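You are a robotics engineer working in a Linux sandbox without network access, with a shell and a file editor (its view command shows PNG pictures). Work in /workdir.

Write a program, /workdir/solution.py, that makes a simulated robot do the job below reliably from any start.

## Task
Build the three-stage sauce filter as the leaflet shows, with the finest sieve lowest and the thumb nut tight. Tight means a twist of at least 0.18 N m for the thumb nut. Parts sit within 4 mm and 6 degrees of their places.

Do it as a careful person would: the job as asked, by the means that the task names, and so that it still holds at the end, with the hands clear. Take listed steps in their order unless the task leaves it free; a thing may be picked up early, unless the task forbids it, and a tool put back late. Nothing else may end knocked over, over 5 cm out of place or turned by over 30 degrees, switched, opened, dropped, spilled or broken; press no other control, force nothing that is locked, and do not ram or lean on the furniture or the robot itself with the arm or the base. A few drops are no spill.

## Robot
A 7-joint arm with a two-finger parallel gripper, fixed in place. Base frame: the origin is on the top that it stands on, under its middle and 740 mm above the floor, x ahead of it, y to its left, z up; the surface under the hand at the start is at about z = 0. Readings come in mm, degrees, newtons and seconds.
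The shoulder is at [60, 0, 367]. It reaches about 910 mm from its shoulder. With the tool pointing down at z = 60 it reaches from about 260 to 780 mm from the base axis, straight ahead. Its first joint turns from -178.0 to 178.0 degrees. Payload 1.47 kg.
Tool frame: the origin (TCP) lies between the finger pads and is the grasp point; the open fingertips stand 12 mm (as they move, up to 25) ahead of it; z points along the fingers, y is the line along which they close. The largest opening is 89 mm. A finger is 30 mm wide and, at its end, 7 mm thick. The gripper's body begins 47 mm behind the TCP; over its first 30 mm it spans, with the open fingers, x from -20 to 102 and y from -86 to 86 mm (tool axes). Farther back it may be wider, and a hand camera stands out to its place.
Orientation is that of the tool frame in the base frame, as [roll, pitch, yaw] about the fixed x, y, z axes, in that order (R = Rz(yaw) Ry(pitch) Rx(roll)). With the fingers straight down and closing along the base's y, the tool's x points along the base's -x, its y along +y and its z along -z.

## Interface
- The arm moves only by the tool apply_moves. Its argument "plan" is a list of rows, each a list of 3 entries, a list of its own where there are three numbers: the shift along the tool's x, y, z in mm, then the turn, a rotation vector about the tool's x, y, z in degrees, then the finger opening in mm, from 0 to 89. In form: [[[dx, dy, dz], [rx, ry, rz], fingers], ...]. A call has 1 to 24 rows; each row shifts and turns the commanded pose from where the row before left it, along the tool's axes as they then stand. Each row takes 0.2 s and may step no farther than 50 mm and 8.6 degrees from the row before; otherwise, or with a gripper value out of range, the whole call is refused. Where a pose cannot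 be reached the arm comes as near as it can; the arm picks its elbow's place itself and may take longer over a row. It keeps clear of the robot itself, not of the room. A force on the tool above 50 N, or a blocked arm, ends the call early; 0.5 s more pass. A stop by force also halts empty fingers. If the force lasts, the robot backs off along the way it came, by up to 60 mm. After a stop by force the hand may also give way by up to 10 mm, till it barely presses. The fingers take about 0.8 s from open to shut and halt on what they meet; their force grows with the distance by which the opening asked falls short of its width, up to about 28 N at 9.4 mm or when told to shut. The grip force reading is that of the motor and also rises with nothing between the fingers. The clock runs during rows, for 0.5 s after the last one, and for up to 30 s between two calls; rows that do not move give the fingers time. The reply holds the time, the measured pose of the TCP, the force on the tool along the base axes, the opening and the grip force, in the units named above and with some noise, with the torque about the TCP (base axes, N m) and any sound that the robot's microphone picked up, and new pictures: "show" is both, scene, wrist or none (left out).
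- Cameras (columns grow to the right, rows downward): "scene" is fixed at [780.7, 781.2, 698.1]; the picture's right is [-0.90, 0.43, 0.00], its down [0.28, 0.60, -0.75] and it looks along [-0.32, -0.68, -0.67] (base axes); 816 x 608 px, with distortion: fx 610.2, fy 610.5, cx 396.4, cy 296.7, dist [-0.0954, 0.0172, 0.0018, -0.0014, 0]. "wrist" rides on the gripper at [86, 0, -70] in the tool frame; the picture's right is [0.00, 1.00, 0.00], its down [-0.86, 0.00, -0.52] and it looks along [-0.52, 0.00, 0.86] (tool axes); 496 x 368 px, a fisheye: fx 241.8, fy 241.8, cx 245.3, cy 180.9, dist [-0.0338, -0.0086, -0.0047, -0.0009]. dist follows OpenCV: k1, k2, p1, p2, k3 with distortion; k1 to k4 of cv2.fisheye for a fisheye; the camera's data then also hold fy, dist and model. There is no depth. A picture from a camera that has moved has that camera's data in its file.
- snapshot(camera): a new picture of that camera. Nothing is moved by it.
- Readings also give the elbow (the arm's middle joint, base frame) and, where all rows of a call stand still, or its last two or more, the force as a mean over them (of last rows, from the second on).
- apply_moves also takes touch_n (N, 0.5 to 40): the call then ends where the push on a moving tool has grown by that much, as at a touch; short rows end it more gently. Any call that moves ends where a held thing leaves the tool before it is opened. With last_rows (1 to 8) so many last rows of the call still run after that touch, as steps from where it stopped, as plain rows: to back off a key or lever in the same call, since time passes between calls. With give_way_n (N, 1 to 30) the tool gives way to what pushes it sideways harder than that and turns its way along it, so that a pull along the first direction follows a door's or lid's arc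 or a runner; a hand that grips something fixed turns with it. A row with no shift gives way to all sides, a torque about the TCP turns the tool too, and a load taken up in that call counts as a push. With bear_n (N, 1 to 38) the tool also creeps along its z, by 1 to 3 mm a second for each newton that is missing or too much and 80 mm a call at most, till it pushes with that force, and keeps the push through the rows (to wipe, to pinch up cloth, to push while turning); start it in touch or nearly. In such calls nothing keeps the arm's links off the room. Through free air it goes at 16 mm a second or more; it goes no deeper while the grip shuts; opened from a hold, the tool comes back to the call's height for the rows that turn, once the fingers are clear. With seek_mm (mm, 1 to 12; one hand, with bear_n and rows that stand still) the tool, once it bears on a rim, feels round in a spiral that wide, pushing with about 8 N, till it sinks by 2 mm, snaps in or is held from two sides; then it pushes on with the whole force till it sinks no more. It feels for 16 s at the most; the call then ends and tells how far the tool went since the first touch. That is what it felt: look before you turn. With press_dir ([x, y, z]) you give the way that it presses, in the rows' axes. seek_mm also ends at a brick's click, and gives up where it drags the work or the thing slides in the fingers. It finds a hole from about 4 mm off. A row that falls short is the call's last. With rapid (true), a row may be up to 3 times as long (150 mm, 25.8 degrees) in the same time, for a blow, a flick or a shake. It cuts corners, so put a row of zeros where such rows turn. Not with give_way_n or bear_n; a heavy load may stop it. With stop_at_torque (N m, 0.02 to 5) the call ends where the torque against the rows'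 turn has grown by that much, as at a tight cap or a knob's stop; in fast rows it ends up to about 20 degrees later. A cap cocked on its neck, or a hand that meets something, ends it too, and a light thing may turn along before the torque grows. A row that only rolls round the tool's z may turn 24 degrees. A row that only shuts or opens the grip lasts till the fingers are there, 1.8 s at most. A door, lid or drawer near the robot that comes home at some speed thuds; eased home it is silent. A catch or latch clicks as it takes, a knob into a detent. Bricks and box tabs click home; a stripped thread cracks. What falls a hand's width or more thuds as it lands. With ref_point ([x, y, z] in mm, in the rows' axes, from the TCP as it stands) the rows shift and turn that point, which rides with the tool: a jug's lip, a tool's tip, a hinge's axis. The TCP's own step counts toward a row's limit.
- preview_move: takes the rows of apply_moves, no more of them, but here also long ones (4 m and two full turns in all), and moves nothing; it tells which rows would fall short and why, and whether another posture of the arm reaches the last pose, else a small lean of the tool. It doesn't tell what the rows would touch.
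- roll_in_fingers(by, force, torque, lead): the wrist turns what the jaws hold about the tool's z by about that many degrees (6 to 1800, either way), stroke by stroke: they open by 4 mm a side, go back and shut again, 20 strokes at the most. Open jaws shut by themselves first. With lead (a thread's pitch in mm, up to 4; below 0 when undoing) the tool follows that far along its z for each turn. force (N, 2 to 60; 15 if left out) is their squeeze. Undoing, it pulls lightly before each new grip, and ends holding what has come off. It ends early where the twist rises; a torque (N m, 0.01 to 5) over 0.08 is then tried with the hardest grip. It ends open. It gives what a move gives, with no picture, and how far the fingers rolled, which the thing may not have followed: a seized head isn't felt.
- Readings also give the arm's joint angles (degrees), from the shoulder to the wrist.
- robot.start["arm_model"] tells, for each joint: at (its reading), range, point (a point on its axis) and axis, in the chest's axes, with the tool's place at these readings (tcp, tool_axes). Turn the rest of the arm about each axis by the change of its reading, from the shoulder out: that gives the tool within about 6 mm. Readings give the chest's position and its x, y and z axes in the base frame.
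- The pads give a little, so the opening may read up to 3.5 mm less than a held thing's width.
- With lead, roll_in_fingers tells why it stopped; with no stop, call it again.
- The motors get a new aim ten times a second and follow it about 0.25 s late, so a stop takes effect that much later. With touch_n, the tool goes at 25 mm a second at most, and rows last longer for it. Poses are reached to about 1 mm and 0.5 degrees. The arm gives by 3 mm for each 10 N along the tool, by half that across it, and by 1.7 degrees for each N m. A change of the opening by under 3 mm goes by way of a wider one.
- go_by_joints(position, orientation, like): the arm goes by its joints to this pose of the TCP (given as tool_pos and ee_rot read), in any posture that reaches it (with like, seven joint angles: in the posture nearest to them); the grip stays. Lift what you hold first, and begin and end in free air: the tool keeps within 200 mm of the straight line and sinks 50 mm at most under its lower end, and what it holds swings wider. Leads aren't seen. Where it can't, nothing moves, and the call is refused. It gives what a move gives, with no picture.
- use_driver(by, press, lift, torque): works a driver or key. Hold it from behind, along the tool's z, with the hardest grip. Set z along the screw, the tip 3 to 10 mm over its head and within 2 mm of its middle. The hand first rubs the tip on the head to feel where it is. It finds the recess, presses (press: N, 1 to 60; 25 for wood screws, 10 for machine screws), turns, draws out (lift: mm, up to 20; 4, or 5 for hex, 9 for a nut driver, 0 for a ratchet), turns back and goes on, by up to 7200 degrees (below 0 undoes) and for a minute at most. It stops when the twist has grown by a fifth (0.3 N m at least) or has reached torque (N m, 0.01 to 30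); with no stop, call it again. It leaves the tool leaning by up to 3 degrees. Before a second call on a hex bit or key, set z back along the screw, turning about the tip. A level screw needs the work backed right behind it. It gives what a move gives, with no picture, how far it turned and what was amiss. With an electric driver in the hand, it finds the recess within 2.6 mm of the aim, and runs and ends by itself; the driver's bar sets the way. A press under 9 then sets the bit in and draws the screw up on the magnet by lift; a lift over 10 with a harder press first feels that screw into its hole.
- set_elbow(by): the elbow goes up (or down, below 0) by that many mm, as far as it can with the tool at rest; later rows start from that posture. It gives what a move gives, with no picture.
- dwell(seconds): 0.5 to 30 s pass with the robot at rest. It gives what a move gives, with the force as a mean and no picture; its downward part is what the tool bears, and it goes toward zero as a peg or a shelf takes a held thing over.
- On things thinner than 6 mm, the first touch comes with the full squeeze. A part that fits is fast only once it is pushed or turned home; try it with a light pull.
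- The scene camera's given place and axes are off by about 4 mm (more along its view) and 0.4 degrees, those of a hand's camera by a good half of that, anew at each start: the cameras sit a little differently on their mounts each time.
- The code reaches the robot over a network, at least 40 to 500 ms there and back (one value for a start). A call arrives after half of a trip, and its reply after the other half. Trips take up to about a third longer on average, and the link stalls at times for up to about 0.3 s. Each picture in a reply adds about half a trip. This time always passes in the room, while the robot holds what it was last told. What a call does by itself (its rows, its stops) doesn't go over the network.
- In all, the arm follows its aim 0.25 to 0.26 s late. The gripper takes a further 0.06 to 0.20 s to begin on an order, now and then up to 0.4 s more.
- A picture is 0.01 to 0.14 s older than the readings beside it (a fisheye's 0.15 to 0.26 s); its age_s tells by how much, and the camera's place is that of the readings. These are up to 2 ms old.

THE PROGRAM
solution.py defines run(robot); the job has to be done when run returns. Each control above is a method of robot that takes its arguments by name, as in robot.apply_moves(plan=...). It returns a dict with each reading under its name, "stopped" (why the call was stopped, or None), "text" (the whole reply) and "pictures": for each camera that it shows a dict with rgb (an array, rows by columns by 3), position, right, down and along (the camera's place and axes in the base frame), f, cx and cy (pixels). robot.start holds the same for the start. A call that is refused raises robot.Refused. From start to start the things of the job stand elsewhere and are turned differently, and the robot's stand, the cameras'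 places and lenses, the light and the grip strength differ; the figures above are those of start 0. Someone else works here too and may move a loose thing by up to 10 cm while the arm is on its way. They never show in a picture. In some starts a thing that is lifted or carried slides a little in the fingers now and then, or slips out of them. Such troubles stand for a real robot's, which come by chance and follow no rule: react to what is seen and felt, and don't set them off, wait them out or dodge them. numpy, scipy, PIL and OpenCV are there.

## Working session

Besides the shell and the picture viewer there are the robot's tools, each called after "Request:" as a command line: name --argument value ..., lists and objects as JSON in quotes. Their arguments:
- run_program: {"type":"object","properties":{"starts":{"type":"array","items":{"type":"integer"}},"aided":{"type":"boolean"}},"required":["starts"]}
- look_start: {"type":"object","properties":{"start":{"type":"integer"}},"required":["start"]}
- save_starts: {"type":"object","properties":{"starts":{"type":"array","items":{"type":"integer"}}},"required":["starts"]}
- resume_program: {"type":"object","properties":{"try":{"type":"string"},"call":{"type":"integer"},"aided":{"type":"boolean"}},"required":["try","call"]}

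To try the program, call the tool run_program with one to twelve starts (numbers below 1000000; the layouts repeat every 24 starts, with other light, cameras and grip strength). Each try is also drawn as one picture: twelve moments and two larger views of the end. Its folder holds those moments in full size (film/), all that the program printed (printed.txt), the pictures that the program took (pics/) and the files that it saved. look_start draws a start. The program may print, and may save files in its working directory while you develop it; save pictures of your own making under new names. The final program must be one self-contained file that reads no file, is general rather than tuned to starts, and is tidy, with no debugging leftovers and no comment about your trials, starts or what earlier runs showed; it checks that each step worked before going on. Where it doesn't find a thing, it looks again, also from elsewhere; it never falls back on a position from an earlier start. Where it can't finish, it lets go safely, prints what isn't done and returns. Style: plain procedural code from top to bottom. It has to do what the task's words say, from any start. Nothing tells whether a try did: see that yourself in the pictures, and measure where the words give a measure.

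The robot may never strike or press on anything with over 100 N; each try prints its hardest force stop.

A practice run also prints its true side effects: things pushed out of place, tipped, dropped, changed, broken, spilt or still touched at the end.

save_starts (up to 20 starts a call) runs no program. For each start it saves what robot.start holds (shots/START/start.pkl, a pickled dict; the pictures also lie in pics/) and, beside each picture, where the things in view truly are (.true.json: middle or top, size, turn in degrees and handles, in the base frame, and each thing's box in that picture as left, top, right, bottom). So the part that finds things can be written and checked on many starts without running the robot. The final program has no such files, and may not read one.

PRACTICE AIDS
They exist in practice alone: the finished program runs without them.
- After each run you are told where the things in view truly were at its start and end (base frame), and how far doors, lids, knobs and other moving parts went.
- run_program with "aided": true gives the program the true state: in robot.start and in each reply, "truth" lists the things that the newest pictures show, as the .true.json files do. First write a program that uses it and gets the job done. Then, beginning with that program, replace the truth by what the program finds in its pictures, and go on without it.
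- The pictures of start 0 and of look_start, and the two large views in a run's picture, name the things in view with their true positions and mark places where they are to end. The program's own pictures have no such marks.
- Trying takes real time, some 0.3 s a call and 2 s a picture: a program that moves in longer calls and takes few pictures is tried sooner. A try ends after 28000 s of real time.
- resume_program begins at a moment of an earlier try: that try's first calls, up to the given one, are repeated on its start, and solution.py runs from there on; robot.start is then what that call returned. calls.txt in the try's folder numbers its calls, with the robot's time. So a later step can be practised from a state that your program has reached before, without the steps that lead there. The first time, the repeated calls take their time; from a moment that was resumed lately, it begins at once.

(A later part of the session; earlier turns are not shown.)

```bash
cd /workdir && cat src/a_geom.py src/b_kin.py src/c_shapes.py src/d_view.py
```

```text
from functools import lru_cache

import numpy as np
import cv2
from scipy.spatial.transform import Rotation

UP = np.array([0.0, 0.0, 1.0])


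# ---------------------------------------------------------------- geometry

def unit(v):
    v = np.asarray(v, float)
    return v / (np.linalg.norm(v, axis=-1, keepdims=True) + 1e-12)


def turn(axis, degrees):
    """Rotation matrix for a turn about an axis."""
    return cv2.Rodrigues(unit(axis) * np.radians(degrees))[0]


def rotvec(R):
    """Rotation vector of a matrix, in degrees."""
    return Rotation.from_matrix(R).as_rotvec(degrees=True)


def angle(a, b):
    return float(np.degrees(np.arccos(np.clip(unit(a) @ unit(b), -1, 1))))


def swing(a, b):
    """The shortest rotation that takes direction a to direction b."""
    axis = np.cross(a, b)
    if np.linalg.norm(axis) < 1e-9:
        axis = np.cross(a, [0.31, 0.83, 0.46])
    return turn(axis, angle(a, b))


def heading(degrees):
    return np.array([np.cos(np.radians(degrees)), np.sin(np.radians(degrees)), 0.0])


def bearing(v):
    return float(np.degrees(np.arctan2(v[1], v[0])))


def frame(R=np.eye(3), p=(0, 0, 0)):
    T = np.eye(4)
    T[:3, :3] = R
    T[:3, 3] = p
    return T


def inverse(T):
    return frame(T[:3, :3].T, -T[:3, :3].T @ T[:3, 3])


def carry(T, points):
    return np.asarray(points, float) @ T[:3, :3].T + T[:3, 3]


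def shifted(T, v):
    return frame(T[:3, :3], T[:3, 3] + v)


# ---------------------------------------------------------------- the arm's kinematics

UPPER_ARM = np.array([52.5, 0.0, 293.0])
FOREARM = np.array([-77.5, 0.0, 342.5])
WRIST = np.array([-76.0, 0.0, 246.8])
FLANGE = np.diag([-1.0, -1.0, 1.0])
arm = {}


def learn_arm(start):
    model = start["arm_model"]
    arm["shoulder"] = np.array(start["chest position"]) + model["point"][1]
    arm["range"] = np.array(model["range"])


def about_y(q):
    c, s, o = np.cos(q), np.sin(q), np.zeros_like(q)
    return np.stack([c, o, s, o, o + 1, o, -s, o, c], -1).reshape(*np.shape(q), 3, 3)


def about_z(q):
    c, s, o = np.cos(q), np.sin(q), np.zeros_like(q)
    return np.stack([c, -s, o, s, c, o, o, o, o + 1], -1).reshape(*np.shape(q), 3, 3)


def forward(joints):
    """Tool poses and points along the arm for rows of joint angles."""
    q = np.radians(np.atleast_2d(joints)).T
    R3 = about_z(q[0]) @ about_y(q[1]) @ about_z(q[2])
    R4 = R3 @ about_y(q[3])
    R6 = R4 @ about_z(q[4]) @ about_y(q[5])
    elbow = arm["shoulder"] + R3 @ UPPER_ARM
    wrist = elbow + R4 @ FOREARM
    T = np.tile(np.eye(4), (q.shape[1], 1, 1))
    T[:, :3, :3] = R6 @ about_z(q[6]) @ FLANGE
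    T[:, :3, 3] = wrist + R6 @ WRIST
    back = R4[:, :, 2]
    links = [elbow, wrist - 280 * back, wrist - 210 * back, wrist - 140 * back, wrist - 70 * back, wrist,
             wrist + R6 @ [-76.0, 0, 0], wrist + R6 @ [-76.0, 0, 60]]
    return T, np.stack(links, 1)


def postures(T, rolls=np.arange(-172.0, 173.0, 4.0)):
    """All joint angles that give a tool pose, one family for each angle of the last joint."""
    q7 = np.radians(np.tile(rolls, 2))
    R6 = T[:3, :3] @ FLANGE @ about_z(-q7)
    d = T[:3, 3] - R6 @ WRIST - arm["shoulder"]
    l1, l2 = np.linalg.norm(UPPER_ARM), np.linalg.norm(FOREARM)
    a1, a2 = np.arctan2(UPPER_ARM[0], UPPER_ARM[2]), np.arctan2(FOREARM[0], FOREARM[2])
    bend = ((d * d).sum(1) - l1 * l1 - l2 * l2) / (2 * l1 * l2)
    q4 = a1 - a2 + np.arccos(np.clip(bend, -1, 1))
    a, b = l1 * np.sin(a1 - q4) + FOREARM[0], l1 * np.cos(a1 - q4) + FOREARM[2]
    d6 = np.einsum("nji,nj->ni", R6, d)
    sine = -d6[:, 1] / a
    q5 = np.arcsin(np.clip(sine, -1, 1))
    q5[len(rolls):] = np.pi - q5[len(rolls):]
    q6 = np.arctan2(a * np.cos(q5), b) - np.arctan2(d6[:, 0], d6[:, 2])
    R3 = R6 @ about_y(-q6) @ about_z(-q5) @ about_y(-q4)
    q1 = np.arctan2(R3[:, 1, 2], R3[:, 0, 2])
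    q2 = np.arccos(np.clip(R3[:, 2, 2], -1, 1))
    q3 = np.arctan2(R3[:, 2, 1], -R3[:, 2, 0])
    q = np.stack([q1, q2, q3, q4, q5, q6, q7], 1)[(abs(bend) < 1) & (abs(sine) < 1)]
    q = np.vstack([q, q * [1, -1, 1, 1, 1, 1, 1] + [np.pi, 0, np.pi, 0, 0, 0, 0]])
    q = (np.degrees(q) + 180) % 360 - 180
    return q[((q > arm["range"][:, 0] + 3) & (q < arm["range"][:, 1] - 3)).all(1) & (q[:, 3] < 173)]


def strain(q):
    """How awkward postures are: twisted links, joints near their ends, a stretched or folded elbow or wrist."""
    room = np.minimum(q - arm["range"][:, 0], arm["range"][:, 1] - q)
    twisted = (q[:, 0] / 110) ** 4 + (q[:, 2] / 70) ** 2 + (q[:, 4] / 70) ** 2
    bent = np.maximum(0, [(58 - q[:, 3]) / 14, (q[:, 3] - 162) / 5, (abs(q[:, 4]) - 90) / 12, (-25 - q[:, 5]) / 15]) ** 2
    return twisted + (np.maximum(0, 1 - room / 25) ** 2).sum(1) * 4 + bent.sum(0)


# ---------------------------------------------------------------- shapes

def lathe(profile, x=0.0, rings=None):
    """A solid of revolution about z from a closed (radius, height) outline; rings picks the corners that show."""
    profile = np.array(profile, float)
    r, z = profile.T
    spans = {(z[r >= radius].min(), z[r >= radius].max()): radius for radius in np.unique(r)}
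    return {"profile": profile, "at": np.array([x, 0.0, 0.0]), "rings": range(len(profile)) if rings is None else rings,
            "drums": [(radius, *span) for span, radius in spans.items()]}


def block(x0, x1, y0, y1, z0, z1):
    return np.array([[x0, y0, z0], [x1, y1, z1]], float)


def corners(box):
    return np.array([[box[i, 0], box[j, 1], box[k, 2]] for i in (0, 1) for j in (0, 1) for k in (0, 1)])


def box_lines(box):
    c = corners(box)
    return [(c[i], c[i | bit]) for i in range(8) for bit in (1, 2, 4) if not i & bit]


def loop(*points):
    return list(zip(points, points[1:] + points[:1]))


def shape(lathes=(), blocks=(), lines=(), step=2.5, clear=False):
    """A thing's solids, with points and tangents along the edges that a camera may see."""
    points, tangents = [], []
    for solid in lathes:
        for r, z in solid["profile"][list(solid["rings"])]:
            a = np.linspace(0, 2 * np.pi, int(2 * np.pi * r / step), endpoint=False)
            points.append(np.stack([r * np.cos(a), r * np.sin(a), z + 0 * a], 1) + solid["at"])
            tangents.append(np.stack([-np.sin(a), np.cos(a), 0 * a], 1))
    for a, b in lines:
        a, b = np.array(a, float), np.array(b, float)
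        n = max(1, int(np.linalg.norm(b - a) / step))
        points.append(a + (np.arange(n)[:, None] + 0.5) / n * (b - a))
        tangents.append(np.tile(unit(b - a), (n, 1)))
    return {"lathes": lathes, "blocks": blocks, "points": np.vstack(points), "tangents": np.vstack(tangents),
            "step": step, "clear": clear}


def hits(form, origins, rays):
    """How far each ray goes till it meets the shape (in the shape's axes); inf where it misses."""
    first = np.full(len(rays), np.inf)
    with np.errstate(divide="ignore", invalid="ignore"):
        for box in form["blocks"]:
            a, b = (box[0] - origins) / rays, (box[1] - origins) / rays
            enter, leave = np.minimum(a, b).max(1), np.maximum(a, b).min(1)
            first = np.where((enter < leave) & (leave > 0), np.minimum(first, np.maximum(enter, 0)), first)
        for solid in form["lathes"]:
            o = np.broadcast_to(origins - solid["at"], rays.shape)
            r0, z0 = solid["profile"].T
            r1, z1 = np.roll(solid["profile"], -1, 0).T
            dd = (rays[:, :2] ** 2).sum(1)[:, None]
            od = (o[:, :2] * rays[:, :2]).sum(1)[:, None]
            oo = (o[:, :2] ** 2).sum(1)[:, None]
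            flat = z0 == z1
            t = (z0[flat] - o[:, 2:]) / rays[:, 2:]
            r = np.sqrt(np.maximum(oo + 2 * od * t + dd * t * t, 0))
            met = (t > 0) & ((r - r0[flat]) * (r - r1[flat]) <= 0)
            first = np.minimum(first, np.where(met, t, np.inf).min(1, initial=np.inf))
            r0, r1, z0, z1 = r0[~flat], r1[~flat], z0[~flat], z1[~flat]
            slope = (r1 - r0) / (z1 - z0)
            ro, rd = r0 + slope * (o[:, 2:] - z0), slope * rays[:, 2:]
            a, b = dd - rd * rd, od - ro * rd
            root = np.sqrt(b * b - a * (oo - ro * ro))
            for t in ((-b - root) / a, (-b + root) / a):
                z = o[:, 2:] + t * rays[:, 2:]
                first = np.minimum(first, np.where((t > 0) & ((z - z0) * (z - z1) <= 0), t, np.inf).min(1))
    return first


def contour(form, eye):
    """Edge points and tangents of a shape that are seen from a place, both in the shape's axes."""
    points, tangents = [form["points"]], [form["tangents"]]
    for solid in form["lathes"]:
        e = eye - solid["at"]
        outline = solid["profile"]
        for (r0, z0), (r1, z1) in zip(outline, np.roll(outline, -1, 0)):
            n = int(np.hypot(r1 - r0, z1 - z0) / form["step"])
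            if z1 <= z0 or n == 0:
                continue
            c = (r0 + (r1 - r0) / (z1 - z0) * (e[2] - z0)) / (np.hypot(e[0], e[1]) + 1e-9)
            for side in (-1, 1) if abs(c) < 1 else ():
                a = np.arctan2(e[1], e[0]) + side * np.arccos(c)
                p0, p1 = np.array([r0 * np.cos(a), r0 * np.sin(a), z0]), np.array([r1 * np.cos(a), r1 * np.sin(a), z1])
                points.append(p0 + (np.arange(n)[:, None] + 0.5) / n * (p1 - p0) + solid["at"])
                tangents.append(np.tile(unit(p1 - p0), (n, 1)))
    points, tangents = np.vstack(points), np.vstack(tangents)
    if form["clear"]:
        return points, tangents
    rays = unit(eye - points)
    seen = np.isinf(hits(form, points + 0.3 * rays, rays))
    return points[seen], tangents[seen]


# ---------------------------------------------------------------- pictures

def project(view, points):
    """Pixel places of points in the base frame."""
    c = (points - view["T"][:3, 3]) @ view["T"][:3, :3]
    k = view["dist"]
    if view["fisheye"]:
        r = np.hypot(c[..., 0], c[..., 1]) + 1e-9
        a = np.minimum(np.arctan2(r, c[..., 2]), 1.4)
        s = a * a
        xy = c[..., :2] * (a * (1 + s * (k[0] + s * (k[1] + s * (k[2] + s * k[3])))) / r)[..., None]
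    else:
        depth = np.maximum(c[..., 2], 0.8 * np.hypot(c[..., 0], c[..., 1]) + 1e-9)
        x, y = c[..., 0] / depth, c[..., 1] / depth
        s = x * x + y * y
        g = 1 + s * (k[0] + s * (k[1] + s * k[4]))
        xy = np.stack([x * g + 2 * k[2] * x * y + k[3] * (s + 2 * x * x),
                       y * g + 2 * k[3] * x * y + k[2] * (s + 2 * y * y)], -1)
    return xy * view["f"] + view["centre"]


def sample(image, uv):
    """An image's values at pixel places; zero outside it."""
    flat = uv.reshape(-1, 2).astype(np.float32)
    padded = np.zeros((len(flat) // 1000 + 1, 1000, 2), np.float32)
    padded.reshape(-1, 2)[:len(flat)] = flat
    values = cv2.remap(image, padded, None, cv2.INTER_LINEAR)
    return values.reshape(-1, *image.shape[2:])[:len(flat)].reshape(*uv.shape[:-1], *image.shape[2:])


def blur(image, sigma):
    return cv2.GaussianBlur(image, (0, 0), sigma)


def base_view(picture):
    axes = np.array([picture["right"], picture["down"], picture["along"]]).T
    view = {"rgb": picture["rgb"], "T": frame(Rotation.from_matrix(axes).as_matrix(), picture["position"]),
            "f": np.array([picture["f"], picture["fy"]]), "centre": np.array([picture["cx"], picture["cy"]]),
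            "dist": picture["dist"], "fisheye": picture["model"] == "fisheye", "fields": {}}
    image = blur(picture["rgb"].astype(np.float32), 0.6)
    gx, gy = cv2.Scharr(image, -1, 1, 0) / 32, cv2.Scharr(image, -1, 0, 1) / 32
    view["tensor"] = np.stack([(gx * gx).mean(2), (gx * gy).mean(2), (gy * gy).mean(2)], -1)
    energy = view["tensor"][..., 0] + view["tensor"][..., 2]
    view["floor"] = (3 * np.median(energy) + (0.006 * (blur(image.mean(2), 3) + 30)) ** 2).astype(np.float32)
    view["free"] = np.ones(energy.shape, np.float32)
    return view


def field(view, sigma):
    """Which way the picture's edges run, as the cosine and sine of twice the angle, smoothed by about sigma pixels."""
    level = int(np.clip(np.round(2 * np.log2(sigma)), -1, 6))
    if level not in view["fields"]:
        xx, xy, yy = np.moveaxis(view["tensor"], -1, 0)
        ways = np.stack([xx - yy, 2 * xy], -1) * (view["free"] / (xx + yy + view["floor"]))[..., None]
        view["fields"][level] = blur(ways, 2 ** (level / 2))
    return view["fields"][level]


def edges_in(view, form, T):
    """The shape's seen edge points: in the base frame, in pixels, their pixel normals and their length in pixels."""
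    points, tangents = contour(form, carry(inverse(T), view["T"][:3, 3]))
    points = carry(T, points)
    uv = project(view, points)
    along = project(view, points + tangents @ T[:3, :3].T) - uv
    length = np.linalg.norm(along, axis=1) * form["step"]
    keep = sample(view["free"], uv) > 0.99
    for screen, place in view.get("screens", ()):
        local, eye = carry(inverse(place), points), carry(inverse(place), view["T"][:3, 3])
        rays = unit(eye - local)
        keep &= np.isinf(hits(screen, local + 0.5 * rays, rays))
    return points[keep], uv[keep], unit(along[keep])[:, ::-1] * [1, -1], length[keep]


def edge_peaks(view, uv, normals, reach):
    """Along each normal: where the picture has edges that run the right way, and how clear they are (0 to 1)."""
    steps = np.arange(-reach - 0.5, reach + 0.6, 0.5)
    places = uv[:, None] + steps[:, None] * normals[:, None]
    tensor = sample(view["tensor"], places)
    nx, ny = normals[:, :1], normals[:, 1:]
    across = tensor[..., 0] * nx * nx + 2 * tensor[..., 1] * nx * ny + tensor[..., 2] * ny * ny
    energy = tensor[..., 0] + tensor[..., 2]
    clarity = np.clip((5 * across - 4 * energy) / (energy + sample(view["floor"], uv)[:, None]), 0, 1)
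    g = np.sqrt(np.maximum(across, 0))
    left, mid, right = g[:, :-2], g[:, 1:-1], g[:, 2:]
    peak = (mid > left) & (mid >= right)
    offsets = steps[1:-1] + 0.25 * (left - right) / np.minimum(left - 2 * mid + right, -1e-6) * peak
    return offsets, clarity[:, 1:-1] * peak * (sample(view["free"], places[:, 1:-1]) > 0.99)


def pixel_slopes(view, points, normals, pivot):
    """How far edge points move along their pixel normals for a shift (mm) and a turn (degrees) about the pivot."""
    uv = project(view, points)
    shift = np.stack([((project(view, points + e) - uv) * normals).sum(1) for e in np.eye(3)], 1)
    return np.hstack([shift, np.radians(np.cross(points - pivot, shift))])


def moved(T, delta, pivot):
    R = turn(delta[3:], np.linalg.norm(delta[3:]))
    return frame(R @ T[:3, :3], R @ (T[:3, 3] - pivot) + pivot + delta[:3])


def matches(offsets, clarity, expected, width):
    """The likeliest edge for each point, and how much it is believed."""
    belief = clarity * np.exp(-0.5 * ((offsets - expected[:, None]) / width) ** 2)
    total = belief.sum(1)
    return (belief * offsets).sum(1) / (total + 1e-9), total / (total + 0.25)


def fit(form, T, views, slack, widths=(2.5, 1.5, 1.0, 0.7)):
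    """Moves a shape onto the pictures' edges. slack: how far it may be off, as 3 shifts and 3 turns (base axes)."""
    middle = form["points"].mean(0)
    prior = np.diag(1 / np.array(slack, float) ** 2)
    gone = np.zeros(6)
    for width in widths:
        pivot = carry(T, middle)
        rows = []
        for view in views:
            points, uv, normals, length = edges_in(view, form, T)
            if len(points):
                rows.append((pixel_slopes(view, points, normals, pivot), np.minimum(length, 3) / 6,
                             *edge_peaks(view, uv, normals, np.ceil(2.5 * width + 1))))
        if not rows:
            break
        slopes, weight, offsets, clarity = (np.concatenate(column) for column in zip(*rows))
        delta = np.zeros(6)
        for _ in range(4):
            target, belief = matches(offsets, clarity, slopes @ delta, width)
            w = slopes.T * (weight * belief / width ** 2)
            delta = np.linalg.solve(w @ slopes + prior, w @ target - prior @ gone)
        gone += delta
        T = moved(T, delta, pivot)
    return T


def support(view, form, T):
    """The length in pixels of the shape's edges in a view, and how much of it the picture bears out."""
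    _, uv, normals, length = edges_in(view, form, T)
    if not len(uv):
        return np.zeros(2)
    offsets, clarity = edge_peaks(view, uv, normals, 2)
    return np.array([length.sum(), length @ (clarity * np.exp(-0.5 * (offsets / 0.9) ** 2)).max(1)])


def calibrate(views, things, spread, widths=(2.5, 1.5, 1.0, 0.7)):
    """Finds the error of a camera's mount (a pose in its own axes) together with the poses of things.
    Each thing is [shape, pose, slack]; a pose of None stands for the hand."""
    mount = inverse(views[0]["told"]) @ views[0]["T"]
    slack = np.concatenate([spread] + [thing[2] for thing in things])
    prior = np.diag(1 / slack ** 2)
    gone = np.zeros(len(slack))
    gone[:6] = [*mount[:3, 3], *rotvec(mount[:3, :3])]
    for width in widths:
        rows = []
        for view in views:
            R, eye = view["T"][:3, :3], view["T"][:3, 3]
            for i, (form, T, _) in enumerate(things):
                seen, T = (view, T) if T is not None else (dict(view, free=view["lens"]), view["tool"])
                points, uv, normals, length = edges_in(seen, form, T)
                if not len(points):
                    continue
                slopes = np.zeros((len(points), len(slack)))
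                slopes[:, :6] = -(pixel_slopes(view, points, normals, eye).reshape(-1, 2, 3) @ R).reshape(-1, 6)
                slopes[:, 6 * i + 6:6 * i + 12] = pixel_slopes(view, points, normals, T[:3, 3])
                rows.append((slopes, np.minimum(length, 3) / 6,
                             *edge_peaks(seen, uv, normals, np.ceil(2.5 * width + 1))))
        slopes, weight, offsets, clarity = (np.concatenate(column) for column in zip(*rows))
        delta = np.zeros(len(slack))
        for _ in range(6):
            target, belief = matches(offsets, clarity, slopes @ delta, width)
            w = slopes.T * (weight * belief / width ** 2)
            delta = np.linalg.solve(w @ slopes + prior, w @ target - prior @ gone)
        gone += delta
        mount = mount @ moved(np.eye(4), delta[:6], np.zeros(3))
        for view in views:
            view["T"] = view["told"] @ mount
        for i, thing in enumerate(things):
            if thing[1] is not None:
                thing[1] = moved(thing[1], delta[6 * i + 6:6 * i + 12], thing[1][:3, 3])
    return mount
```

```bash
cd /workdir && cat src/e_parts.py src/f_find.py
```

```text
# ---------------------------------------------------------------- the things of the job (origin: bottom middle)

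def rectangle(x0, x1, y0, y1, z):
    return loop((x0, y0, z), (x1, y0, z), (x1, y1, z), (x0, y1, z))


def hoop(r, z, x=0.0, n=24):
    return np.array([r * heading(a) + [x, 0, z] for a in np.arange(n) * 360 / n])


SEAT = 83.0
POST = block(-5.7, 5.7, -5.7, 5.7, 13, 119)
BASE = block(-26, 128.7, -59.7, 59.7, 0, 13)
HUB = block(-12.8, 12.8, -12.8, 12.8, 0, 25.8)
SIEVE = shape([lathe([(22, 0), (25.3, 0), (25.3, 6.8), (28.7, 6.8), (28.5, 23.9), (26, 24.2), (26, 8.5), (0, 8.5), (0, 7),
                      (22, 7)], rings=[1, 3, 4, 5])])
BOARD = shape(blocks=[block(-95, 95, -140, 140, 0, 10)], lines=rectangle(-95, 95, -140, 140, 10), step=8)
FORM = {
    "stand": shape([lathe([(28.5, 13), (31.5, 13), (31.5, 17), (28.5, 17)], SEAT),
                    lathe([(0, 119), (3.8, 119), (3.8, 129), (0, 129)], rings=[2])], [BASE, POST],
                   rectangle(*BASE[:, 0], *BASE[:, 1], 13) + box_lines(POST)),
    "jar": shape([lathe([(0, 0), (26.3, 0), (26.7, 2), (26.7, 51), (22.9, 58), (22.9, 63), (22.7, 64), (0, 64)],
                        rings=[1, 6])], clear=True),
    "sleeve": shape([lathe([(9.3, 0), (13.1, 0), (13.1, 82), (9.3, 82)])]),
    "arm": shape([lathe([(22.5, 0.4), (33.8, 0.4), (33.8, 7.8), (22.5, 7.8)], SEAT)], [HUB, block(12.8, 52, -8.8, 8.8, 0, 7.8)],
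                 box_lines(HUB) + rectangle(-6.3, 6.3, -6.3, 6.3, 25.8)
                 + [((12.8, y, z), (50, y, z)) for y in (-8.8, 8.8) for z in (0, 7.8)]),
    "nut": shape([lathe([(0, 10), (4, 10), (4, 0), (11.2, 0), (11.2, 10), (15.6, 10), (15.6, 22.9), (0, 22.9)],
                        rings=[2, 3, 4, 5, 6])], step=1.5),
    "funnel": shape([lathe([(4, 0), (6, 0), (6, 15), (20.5, 31.5), (20.5, 34), (28.8, 34), (28.8, 51.6), (26.2, 51.6),
                            (26.2, 37.5), (19.2, 36.8), (4, 15)], rings=[1, 5, 6, 7, 8, 9])]),
    "blue": SIEVE,
    "yellow": SIEVE,
    "red": SIEVE,
    "cup": shape([lathe([(22, 0), (25.1, 0), (25.1, 7.8), (29, 7.8), (29, 42.9), (26.1, 42.9), (26.1, 9), (22.2, 9)],
                        rings=[1, 3, 4, 5, 7])]),
    "plate": shape([lathe([(0, 0), (24.3, 0), (24.7, 2.4), (2.7, 2.4), (2.7, 17), (6.1, 17), (6.1, 30.4), (0, 30.4)],
                          rings=[1, 2, 5, 6])], step=2),
    "lid": shape([lathe([(0, 0), (25.3, 0), (25.3, 7.8), (29.7, 7.8), (29.9, 9.8), (8, 9.8), (9.6, 12.5), (9.7, 25.2),
                         (8, 27), (0, 27)], rings=[1, 3, 4, 6, 7])], step=2),
    "holder": shape([lathe([(21, 0), (27.5, 0), (27.5, 36), (21, 36)], rings=[1, 2, 3])]),
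    "leaflet": shape(lines=loop((0, -210, 2), (0, 210, 2), (152, 210, 265), (152, -210, 265)), step=10),
    "left board": BOARD,
    "right board": BOARD,
}

# Each thing's colour, and points that have this colour from whatever side they are seen.
SKIN = {
    "stand": ("green", np.vstack([hoop(45, 13, 60), hoop(18, 13, 60, 8)])),
    "jar": ("pale", hoop(15, 30)),
    "sleeve": ("black", np.vstack([hoop(9, z, n=6) for z in (8, 30, 52, 74)])),
    "arm": ("green", np.vstack([hoop(28, 4, SEAT, 12), hoop(9, 12, n=8), hoop(4, 4, 35, 4)])),
    "nut": ("black", hoop(11, 16)),
    "funnel": ("pale", hoop(27.5, 48)),
    "blue": ("blue", hoop(27.5, 21)),
    "yellow": ("yellow", hoop(27.5, 21)),
    "red": ("red", hoop(27.5, 21)),
    "cup": ("pale", hoop(27.5, 39)),
    "plate": ("black", hoop(3, 24)),
    "lid": ("black", hoop(6, 19)),
    "holder": ("brown", hoop(24, 28)),
    "leaflet": ("white", np.array([[152 * k, y, 265 * k] for k in (0.03, 0.4, 0.95) for y in range(-200, 201, 50)])),
    "left board": ("wood", hoop(80, 10)),
    "right board": ("wood", hoop(80, 10)),
}

# The tilts at which a part may come to rest after a fall.
TUMBLED = {"jar": (90, 180), "nut": (180,), "funnel": (56, 90, 180), "blue": (90, 180), "yellow": (90, 180),
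           "red": (90, 180), "cup": (90, 180), "plate": (124,), "lid": (143, 180)}

# What gives a thing away: level rings of a colour, or of edges, with their height and their inner and outer radius.
CLUE = {
    "stand": [("green", 13, -9, 55)],
    "jar": [("edge", 1, 24, 29), ("edge", 64, 20, 25)],
    "sleeve": [("black", 15, -9, 12)],
    "arm": [("green", 6, 23, 33), ("edge", 8, 31, 36), ("edge", 4, 20, 25)],
    "nut": [("black", 18, -9, 14)],
    "funnel": [("edge", 52, 25, 30)],
    "blue": [("blue", 20, 24, 30)],
    "yellow": [("yellow", 20, 24, 30)],
    "red": [("red", 20, 24, 30)],
    "cup": [("edge", 43, 25, 30)],
    "plate": [("edge", 2, 22, 28), ("black", 24, -9, 6)],
    "lid": [("edge", 10, 27, 33), ("black", 20, -9, 9)],
    "holder": [("brown", 30, 21, 28)],
}

# Ranges of log(red / green), log(blue / green) and brightness, all measured against the table top.
TINT = {
    "blue": [(-9, 0.1), (0.3, 9), (0, 9)],
    "yellow": [(0.12, 0.55), (-9, -0.4), (0.2, 9)],
    "red": [(0.55, 9), (-0.4, 9), (0, 9)],
    "brown": [(0.3, 0.8), (-0.8, -0.1), (0.1, 1.1)],
    "black": [(-0.08, 0.3), (-0.2, 0.3), (-1, 0.68)],
    "green": [(-9, 0.02), (-0.15, 0.25), (-1, 0.75)],
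    "pale": [(-0.25, 0.32), (-0.3, 0.28), (0.45, 9)],
    "wood": [(0.12, 0.35), (-0.35, -0.02), (0.5, 9)],
    "white": [(0.02, 0.25), (0.03, 0.3), (0.8, 9)],
}


def box_gap(box, points):
    x, y, z = (np.maximum(box[0, k] - points[..., k], points[..., k] - box[1, k]) for k in range(3))
    inside = np.minimum(np.maximum(np.maximum(x, y), z), 0)
    return np.sqrt(np.maximum(x, 0) ** 2 + np.maximum(y, 0) ** 2 + np.maximum(z, 0) ** 2) + inside


def drum_gap(radius, low, high, points):
    a, b = np.hypot(points[..., 0], points[..., 1]) - radius, abs(points[..., 2] - (low + high) / 2) - (high - low) / 2
    return np.hypot(np.maximum(a, 0), np.maximum(b, 0)) + np.minimum(np.maximum(a, b), 0)


def gap(name, T, points):
    """Distance of points from a thing, taken as solid; below zero inside it."""
    p = carry(inverse(T), points)
    if name == "leaflet":
        return np.maximum(box_gap(block(0, 193, -210, 210, -50, 265), p), p @ [-0.867, 0, 0.498])
    gaps = [box_gap(box, p) for box in FORM[name]["blocks"]]
    gaps += [drum_gap(*drum, p - solid["at"]) for solid in FORM[name]["lathes"] for drum in solid["drums"]]
    return np.min(gaps, 0)


PLINTH = block(-145, 145, -132, 212, 62, 102)
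WALL = [block(365, 900, -2000, 2000, -100, 2000), block(140, 900, -2000, 2000, 660, 2000)]
table = {}


def robot_gap(points):
    """Distance of points from the robot's own plate and column."""
    return np.minimum(box_gap(PLINTH, points), drum_gap(66, 0, 450, points - [60, 0, 0]))


def fixture_gap(points):
    """Distance of points from the pole on the robot's plate, the wall behind the table and the shelf on it."""
    gaps = [drum_gap(32, 100, 1500, points - [-97, 177, 0])]
    gaps += [box_gap(box, carry(inverse(table["middle"]), points)) for box in WALL if table]
    return np.min(gaps, 0)


def fingertip(opening):
    """How far the fingertips stand ahead of the TCP."""
    return np.sqrt(55 ** 2 - (opening / 2 - 9) ** 2) - 30.04


def pads(opening):
    h, t = opening / 2, fingertip(opening)
    return [block(-15, 15, h, h + 7, t - 39, t), block(-15, 15, -h - 7, -h, t - 39, t)]


def fingers(opening):
    h, t = opening / 2, fingertip(opening)
    boxes = [block(-9, 9, h + 7, h + 13, t - 39, t - 11), block(-14, 14, h, h + 17, t - 55, t - 38),
             block(-8, 8, h + 10, h + 30, t - 75, t - 46), block(-8, 8, h + 10, h + 52 - h / 4.5, t - 100, t - 60)]
    return pads(opening) + boxes + [np.sort(box * [1, -1, 1], 0) for box in boxes]


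PALM = [block(-20, 20, -52, 52, -77, -47), block(-38, 38, -52, 52, -152, -77), block(-38, 38, -38, 38, -250, -152),
        block(-57, -33, -17, 17, -119, -82), block(70, 109, -19, 19, -102, -64), block(30, 85, -15, 15, -135, -85)]
FINGER_EDGES = shape(lines=[np.array(line) * [1, side, 1] for side in (-1, 1) for line in (
    [(15, 47, 10.4), (15, 50.5, 10.4)], [(12, 44.4, 10.2), (-12, 44.4, 10.2)], [(-15, 44.4, 7), (-15, 44.4, -22)],
    [(15, 51.7, 10), (15, 51.7, 2)], [(9, 57.4, -3), (9, 57.4, -16)])], step=1.5)


# ---------------------------------------------------------------- finding things

ORDER = ["jar", "sleeve", "arm", "nut", "funnel", "blue", "yellow", "red", "cup", "plate", "lid"]
SEEN, SURE = 0.3, 0.66
cameras = {}
world = {}
fallen = set()
PLINTH_EDGES = shape(lines=box_lines(PLINTH), step=20)["points"]


def pose_of(reply):
    return frame(Rotation.from_euler("xyz", reply["ee_rot"], degrees=True).as_matrix(), reply["tool_pos"])


def cover(view, points, margin):
    """Marks the part of a picture that some points enclose as hidden."""
    ahead = unit(points - view["T"][:3, 3]) @ view["T"][:3, 2] > 0.2
    if ahead.any():
        hull = cv2.convexHull(np.round(project(view, points[ahead])).astype(np.int32))
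        cv2.fillConvexPoly(view["free"], hull, 0)
        cv2.polylines(view["free"], [hull], True, 0, 2 * margin)


def wrist_view(reply):
    view = base_view(reply["pictures"]["wrist"])
    tool = view["tool"] = pose_of(reply)
    camera = view["camera"] = cameras.setdefault("wrist", {"told": inverse(tool) @ view["T"], "mount": np.eye(4)})
    view["told"] = tool @ camera["told"]
    view["T"] = view["told"] @ camera["mount"]
    rows, columns = np.indices(view["free"].shape)
    view["free"][np.hypot(columns - view["centre"][0], rows - view["centre"][1]) > 0.97 * view["f"][0]] = 0
    view["lens"] = view["free"].copy()
    for box in fingers(reply["opening"]) + PALM[:1]:
        cover(view, carry(tool, corners(box)), 3)
    view["nearby"] = view["free"].copy()
    cover(view, PLINTH_EDGES, 2)
    return view


def scene_view(reply):
    view = base_view(reply["pictures"]["scene"])
    camera = view["camera"] = cameras.setdefault("scene", {"mount": np.eye(4)})
    view["told"] = view["T"]
    view["T"] = view["told"] @ camera["mount"]
    for box in fingers(reply["opening"]) + PALM:
        cover(view, carry(pose_of(reply), corners(box)), 4)
    links = forward(reply["joint angles"])[1][0]
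    for a, b in zip([arm["shoulder"] * [1, 1, 0.3], arm["shoulder"], *links], [arm["shoulder"], *links]):
        cover(view, np.vstack([end + hoop(55, z, n=8) for end in (a, b) for z in (-35, 35)]), 2)
    view["nearby"] = view["free"].copy()
    cover(view, PLINTH_EDGES, 2)
    return view


def nearby(view):
    """A view for things that are nearer than the robot's plate, which then hides nothing."""
    return dict(view, free=view["nearby"], fields={})


def spots(centre, radius, step):
    """A square grid of places round a centre."""
    x, y = (np.arange(-(r // step), r // step + 1) * step for r in np.broadcast_to(radius, 2))
    return np.stack(np.meshgrid(x, y, [0.0]), -1)[:, :, 0] + centre


def learn_table(views, centre):
    """Notes the colour that the table top has for the camera of these views."""
    places = [project(view, spots(centre, 300, 10)) for view in views]
    colours = [sample(view["rgb"], uv)[sample(view["free"], uv) > 0.99] for view, uv in zip(views, places)]
    views[0]["camera"]["table"] = np.median(np.vstack(colours), 0)


def tinted(view, points, colour):
    """How well points show a colour (0 to 1), and whether they are in view."""
    uv = project(view, points)
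    c = (sample(view["rgb"], uv) + 4.0) / (view["camera"]["table"] + 4)
    values = np.log(c[..., 0] / c[..., 1]), np.log(c[..., 2] / c[..., 1]), c.mean(-1)
    inside = [np.clip(np.minimum(v - low, high - v) / 0.08 + 0.5, 0, 1) for v, (low, high) in zip(values, TINT[colour])]
    seen = sample(view["free"], uv) > 0.99
    return np.prod(inside, 0) * seen, seen


def annulus(inner, outer, step):
    offsets = spots(np.zeros(3), outer + step, step)
    r = np.linalg.norm(offsets, axis=-1)
    weight = np.clip(np.minimum(r - inner, outer - r) / step + 0.5, 0, 1)
    return (weight / weight.sum()).astype(np.float32), offsets


def colour_map(views, grid, step, colour, inner, outer):
    """Where the views agree that a ring or disc of a colour lies, with none of it round about."""
    shown, seen = np.moveaxis(np.array([tinted(view, grid, colour) for view in views], np.float32), 1, 0)
    agreed = ((np.sqrt(shown).sum(0) / (seen.sum(0) + 0.3)) ** 3).astype(np.float32)
    inside, outside = (cv2.filter2D(agreed, -1, annulus(a, b, step)[0])
                       for a, b in ((inner, outer), (outer + 20, outer + 30)))
    return inside - 0.7 * outside


def ring_map(views, grid, step, inner, outer):
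    """Where the views show the edge of a level ring."""
    weight, offsets = annulus(inner, outer, step)
    doubled = 2 * np.arctan2(offsets[..., 1], offsets[..., 0])
    total, count = 0, 1.0
    for view in views:
        uv = project(view, grid)
        ways = sample(field(view, 0.5), uv)
        a = 0.5 * np.arctan2(ways[..., 1], ways[..., 0])
        dy, dx = (np.cos(a) * slope[..., 0] + np.sin(a) * slope[..., 1] for slope in np.gradient(uv, axis=(0, 1)))
        a, clarity = 2 * np.arctan2(dy, dx), np.hypot(ways[..., 0], ways[..., 1])
        for wave in (np.cos, np.sin):
            total += cv2.filter2D((wave(a) * clarity).astype(np.float32), -1, weight * wave(doubled))
        count += cv2.filter2D(sample(view["free"], uv), -1, weight)
    return total / count


def clue_map(name, views, grid, step):
    """Where the views show what gives a thing away, on the table or on a board."""
    score = 0
    for kind, z, inner, outer in CLUE[name]:
        maps = [ring_map(views, grid + (floor + z) * UP, step, inner, outer) if kind == "edge" else
                0.5 * colour_map(views, grid + (floor + z) * UP, step, kind, inner, outer) for floor in (0, 10)]
        best = np.max(maps, 0).astype(np.float32)
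        score = score + 0.4 * best + 0.6 * cv2.dilate(best, np.ones((7, 7)))
    return score


def busy_map(views, grid):
    """Where the views show edges that run in all directions, as any small thing has."""
    total, count = 0, 1.0
    for view in views:
        xx, xy, yy = np.moveaxis(view["tensor"], -1, 0)
        weight = view["free"] * (xx + yy) / (xx + yy + 3 * view["floor"]) ** 2
        every, straight, slanted = (blur(part * weight, 11) for part in (xx + yy, xx - yy, 2 * xy))
        uv = project(view, grid + 25 * UP)
        seen = sample(view["free"], uv)
        total += seen * np.sqrt(np.maximum(sample(every - np.hypot(straight, slanted), uv), 0))
        count += seen
    return total / count


def peaks(name, grid, score, others, most):
    """The places that score highest and that no other thing takes up, the likeliest first."""
    points, score = grid[16:-16, 16:-16].reshape(-1, 3), score[16:-16, 16:-16].ravel()
    score[(robot_gap(points + 82 * UP) < -12) | (np.linalg.norm(points - arm["shoulder"], axis=1) > 980)] = 0
    found, least = [], 0.02
    while len(found) < most and score.max() > least:
        place, best = points[score.argmax()], score.max()
        score[np.linalg.norm(points - place, axis=1) < 0.6 * CLUE[name][0][3] + 18] = 0
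        column = place + np.outer([8, 20, 40] if name == "arm" else [20, 40], UP)
        if all(gap(other, T, column).min() > -3 for other, T in others.items()):
            found.append(place)
            least = max(least, 0.3 * best)
    return found


def middle(name):
    """The point of a thing that its clues point at."""
    return np.array({"stand": [50.0, 0, 12], "arm": [SEAT, 0, 4]}.get(name, SKIN[name][1].mean(0)))


def resting(name, R, pivot, place):
    """A thing's pose with its lowest point at the height of a place and a point of its own right over that."""
    return frame(R, place - R @ pivot * [1, 1, 0] - (FORM[name]["points"] @ R[2]).min() * UP)


def rests(name):
    """Groups of poses in which a thing may have come to rest, its middle over the origin."""
    if name in ("stand", "arm"):
        groups = [[(turn(UP, a), 13 if name == "stand" else 6) for a in range(0, 360, 9)]]
    else:
        leans = {"nut": [(63, 0), (63, 10), (90, 0), (90, 10)], "sleeve": [(90, 3), (76, 0)],
                 "holder": []}.get(name, [(10, 0), (21, 0)])
        groups = [[(np.eye(3), 0), (np.eye(3), 10)],
                  [(turn(heading(a), tilt), z) for tilt, z in leans
                   for a in range(0, 360, {"nut": 30, "sleeve": 15}.get(name, 45))]]
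        for tilt in TUMBLED.get(name, ()) if name in fallen else ():
            groups.append([(turn(heading(a), tilt), z) for z in (0, 10) for a in range(0, 360, 360 if tilt == 180 else 20)])
    return [[resting(name, R, middle(name), z * UP) for R, z in group] for group in groups if group]


def skin_of(name, T):
    """A thing's colour and the points that show it; a knob doesn't show under its disc."""
    return ("pale", hoop(18, 1)) if name in ("plate", "lid") and T[2, 2] < -0.3 else SKIN[name]


def sweep(name, T, views, radius, step):
    """Slides a pose over the table; gives the best score and where it was."""
    offsets = spots(np.zeros(3), radius, step).reshape(-1, 1, 3)
    colour, skin = skin_of(name, T)
    edge, shade, count = np.zeros(len(offsets)), 0, 1e-6
    for view in views:
        points, _, normals, length = edges_in(view, FORM[name], T)
        if len(points) < 20:
            continue
        pick = slice(None, None, len(points) // 70 + 1)
        nx, ny = normals[pick].T
        scale = view["f"][0] / np.linalg.norm(T[:3, 3] - view["T"][:3, 3])
        ways = sample(field(view, 0.6 * step * scale), project(view, points[pick] + offsets))
        edge += (ways[..., 0] * (nx * nx - ny * ny) + ways[..., 1] * 2 * nx * ny) @ length[pick] / length[pick].sum()
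        shade += tinted(view, carry(T, skin[::2]) + offsets, colour)[0].mean(1)
        count += 1
    score = edge / (count + 0.5) * (0.3 + shade / count)
    return score.max(), shifted(T, offsets[score.argmax(), 0])


def quality(name, T, views):
    """How well the views bear a pose out: the share of its edges that show, less where its colour is missing."""
    length, shown = np.sum([support(view, FORM[name], T) for view in views], 0)
    colour, skin = skin_of(name, T)
    shade, seen = np.sum([tinted(view, carry(T, skin), colour) for view in views], (0, 2))
    return shown / (length + 40) * min(1, 0.3 + shade / (seen + 1e-6))


def settle(name, T, views, widths=(2.5, 1.5, 1.0, 0.7)):
    """Fits a pose to the views."""
    if name not in ORDER:
        return fit(FORM[name], T, views, [8, 8, 0.01, 0.01, 0.01, 5], widths)
    return fit(FORM[name], T, views, [5, 5, 4, 3, 3, 10] if name == "nut" else [5, 5, 4, 8, 8, 8], widths)


def without(view, things):
    """A view in which some things are covered."""
    view = dict(view, free=view["free"].copy(), fields={})
    for name, T in things.items():
        if name == "stand":
            cover(view, carry(T, corners(POST)), 1)
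            for seat in np.round(project(view, carry(T, hoop(30, 14, SEAT, 48)))).astype(np.int32)[None]:
                cv2.polylines(view["free"], [seat], True, 0, 4)
        elif "board" not in name:
            cover(view, carry(T, FORM[name]["points"]), 1)
    return view


def best_near(name, views, place, reach, others):
    """The best pose for a thing round about a place, with its quality."""
    best = (0.0, None)
    for group in rests(name):
        tries = [sweep(name, shifted(T, place), views, reach, 4 if reach > 20 else 3) for T in group]
        for _, T in sorted(tries, key=lambda one: -one[0])[:1 if len(group) < 3 else 3]:
            T = settle(name, T, views, (3.5, 2.5, 1.5, 1.0, 0.7))
            apart = all(gap(other, pose, carry(T, SKIN[name][1])).min() > -4 for other, pose in others.items())
            if apart and -8 < carry(T, FORM[name]["points"])[:, 2].min() < 25:
                best = max(best, (quality(name, T, views), T), key=lambda one: one[0])
        if best[0] > SURE and name not in fallen:
            break
    return best


def search(name, views, area):
    """The best pose for a thing, with its quality. The area is a pose on the table with a half length and width."""
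    others = {other: T for other, T in world.items() if other != name and {name, other} != {"funnel", "holder"}}
    views = [without(view, others) for view in views]
    grid = carry(area[0], spots(np.zeros(3), np.add(area[1], 40), 2.5))
    best, reach = (0.0, None), 32 if name in ("sleeve", "stand") else 12
    for place in peaks(name, grid, clue_map(name, views, grid, 2.5), others, 6 if name == "jar" else 4):
        if best[0] < SURE:
            best = max(best, best_near(name, views, place, reach, others), key=lambda one: one[0])
    if best[0] < 0.42 and name in ORDER:
        for place in peaks(name, grid, busy_map(views, grid), others, 4):
            best = max(best, best_near(name, views, place, max(reach, 24), others), key=lambda one: one[0])
    return best


def search_flat(name, views, guesses, radius):
    """The best pose for a large thing that stands level, near one of some guesses and turned little from it."""
    tries = [sweep(name, guess @ frame(turn(UP, a)), views, radius, 12) for guess in guesses for a in range(-20, 21, 5)]
    poses = [settle(name, T, views, (6, 4, 2.5, 1.5, 1.0)) for _, T in sorted(tries, key=lambda one: -one[0])[:3]]
    return max(((quality(name, T, views), T) for T in poses), key=lambda one: one[0])


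def screened(name, T, views):
    """The views, told which things may stand between their camera and a thing."""
    centre, told = carry(T, middle(name)), []
    for view in views:
        sight = np.linspace(centre, view["T"][:3, 3], 60)
        view = nearby(view) if box_gap(PLINTH, sight).min() > 50 else view
        told.append(dict(view, screens=[(FORM[other], pose) for other, pose in world.items()
                                        if other not in (name, "jar", "leaflet") and "board" not in other
                                        and gap(other, pose, sight).min() < (40 if name in ORDER[3:] else 120)]))
    return told


def flat_on(name, T, floor, eye):
    """A pose made level and slid along the line of sight till it stands at a height."""
    centre = carry(T, middle(name))
    T = moved(T, np.r_[0, 0, 0, rotvec(swing(T[:3, 2], UP * np.sign(T[2, 2])))], centre)
    sight = centre - eye
    return shifted(T, sight * (floor - carry(T, FORM[name]["points"])[:, 2].min()) / sight[2])


def refit(name, T, views):
    """Fits a loose thing's pose closely, with its quality. It stands flat unless the views speak against that."""
    views = screened(name, T, views)
    free = settle(name, T, views, (4, 2.5, 1.5, 1.0, 0.7))
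    poses = [(0.0, free)]
    if name in ORDER and abs(free[2, 2]) > 0.75:
        on_stand = box_gap(BASE, carry(inverse(world["stand"]), free[:3, 3]) * [1, 1, 0]) < 1
        for floor in (13,) if on_stand else (0, 10, 12) if name == "funnel" else (0, 10):
            flat = flat_on(name, free, floor, views[0]["T"][:3, 3])
            flat = fit(FORM[name], flat, views, [4, 4, 0.01, 0.01, 0.01, 5], (2.5, 1.5, 1.0, 0.7))
            poses.append((0.15 if name == "nut" else 0.05, flat))
    _, q, T = max(((bonus + q, q, T) for bonus, T in poses for q in [quality(name, T, views)]), key=lambda one: one[0])
    return q, T


def shown(name, T, views):
    """The greatest share of a thing's outline that lies in one of the views."""
    whole = [len(contour(FORM[name], carry(inverse(T), view["T"][:3, 3]))[0]) for view in views]
    return max(len(edges_in(view, FORM[name], T)[0]) / n for view, n in zip(screened(name, T, views), whole))
```

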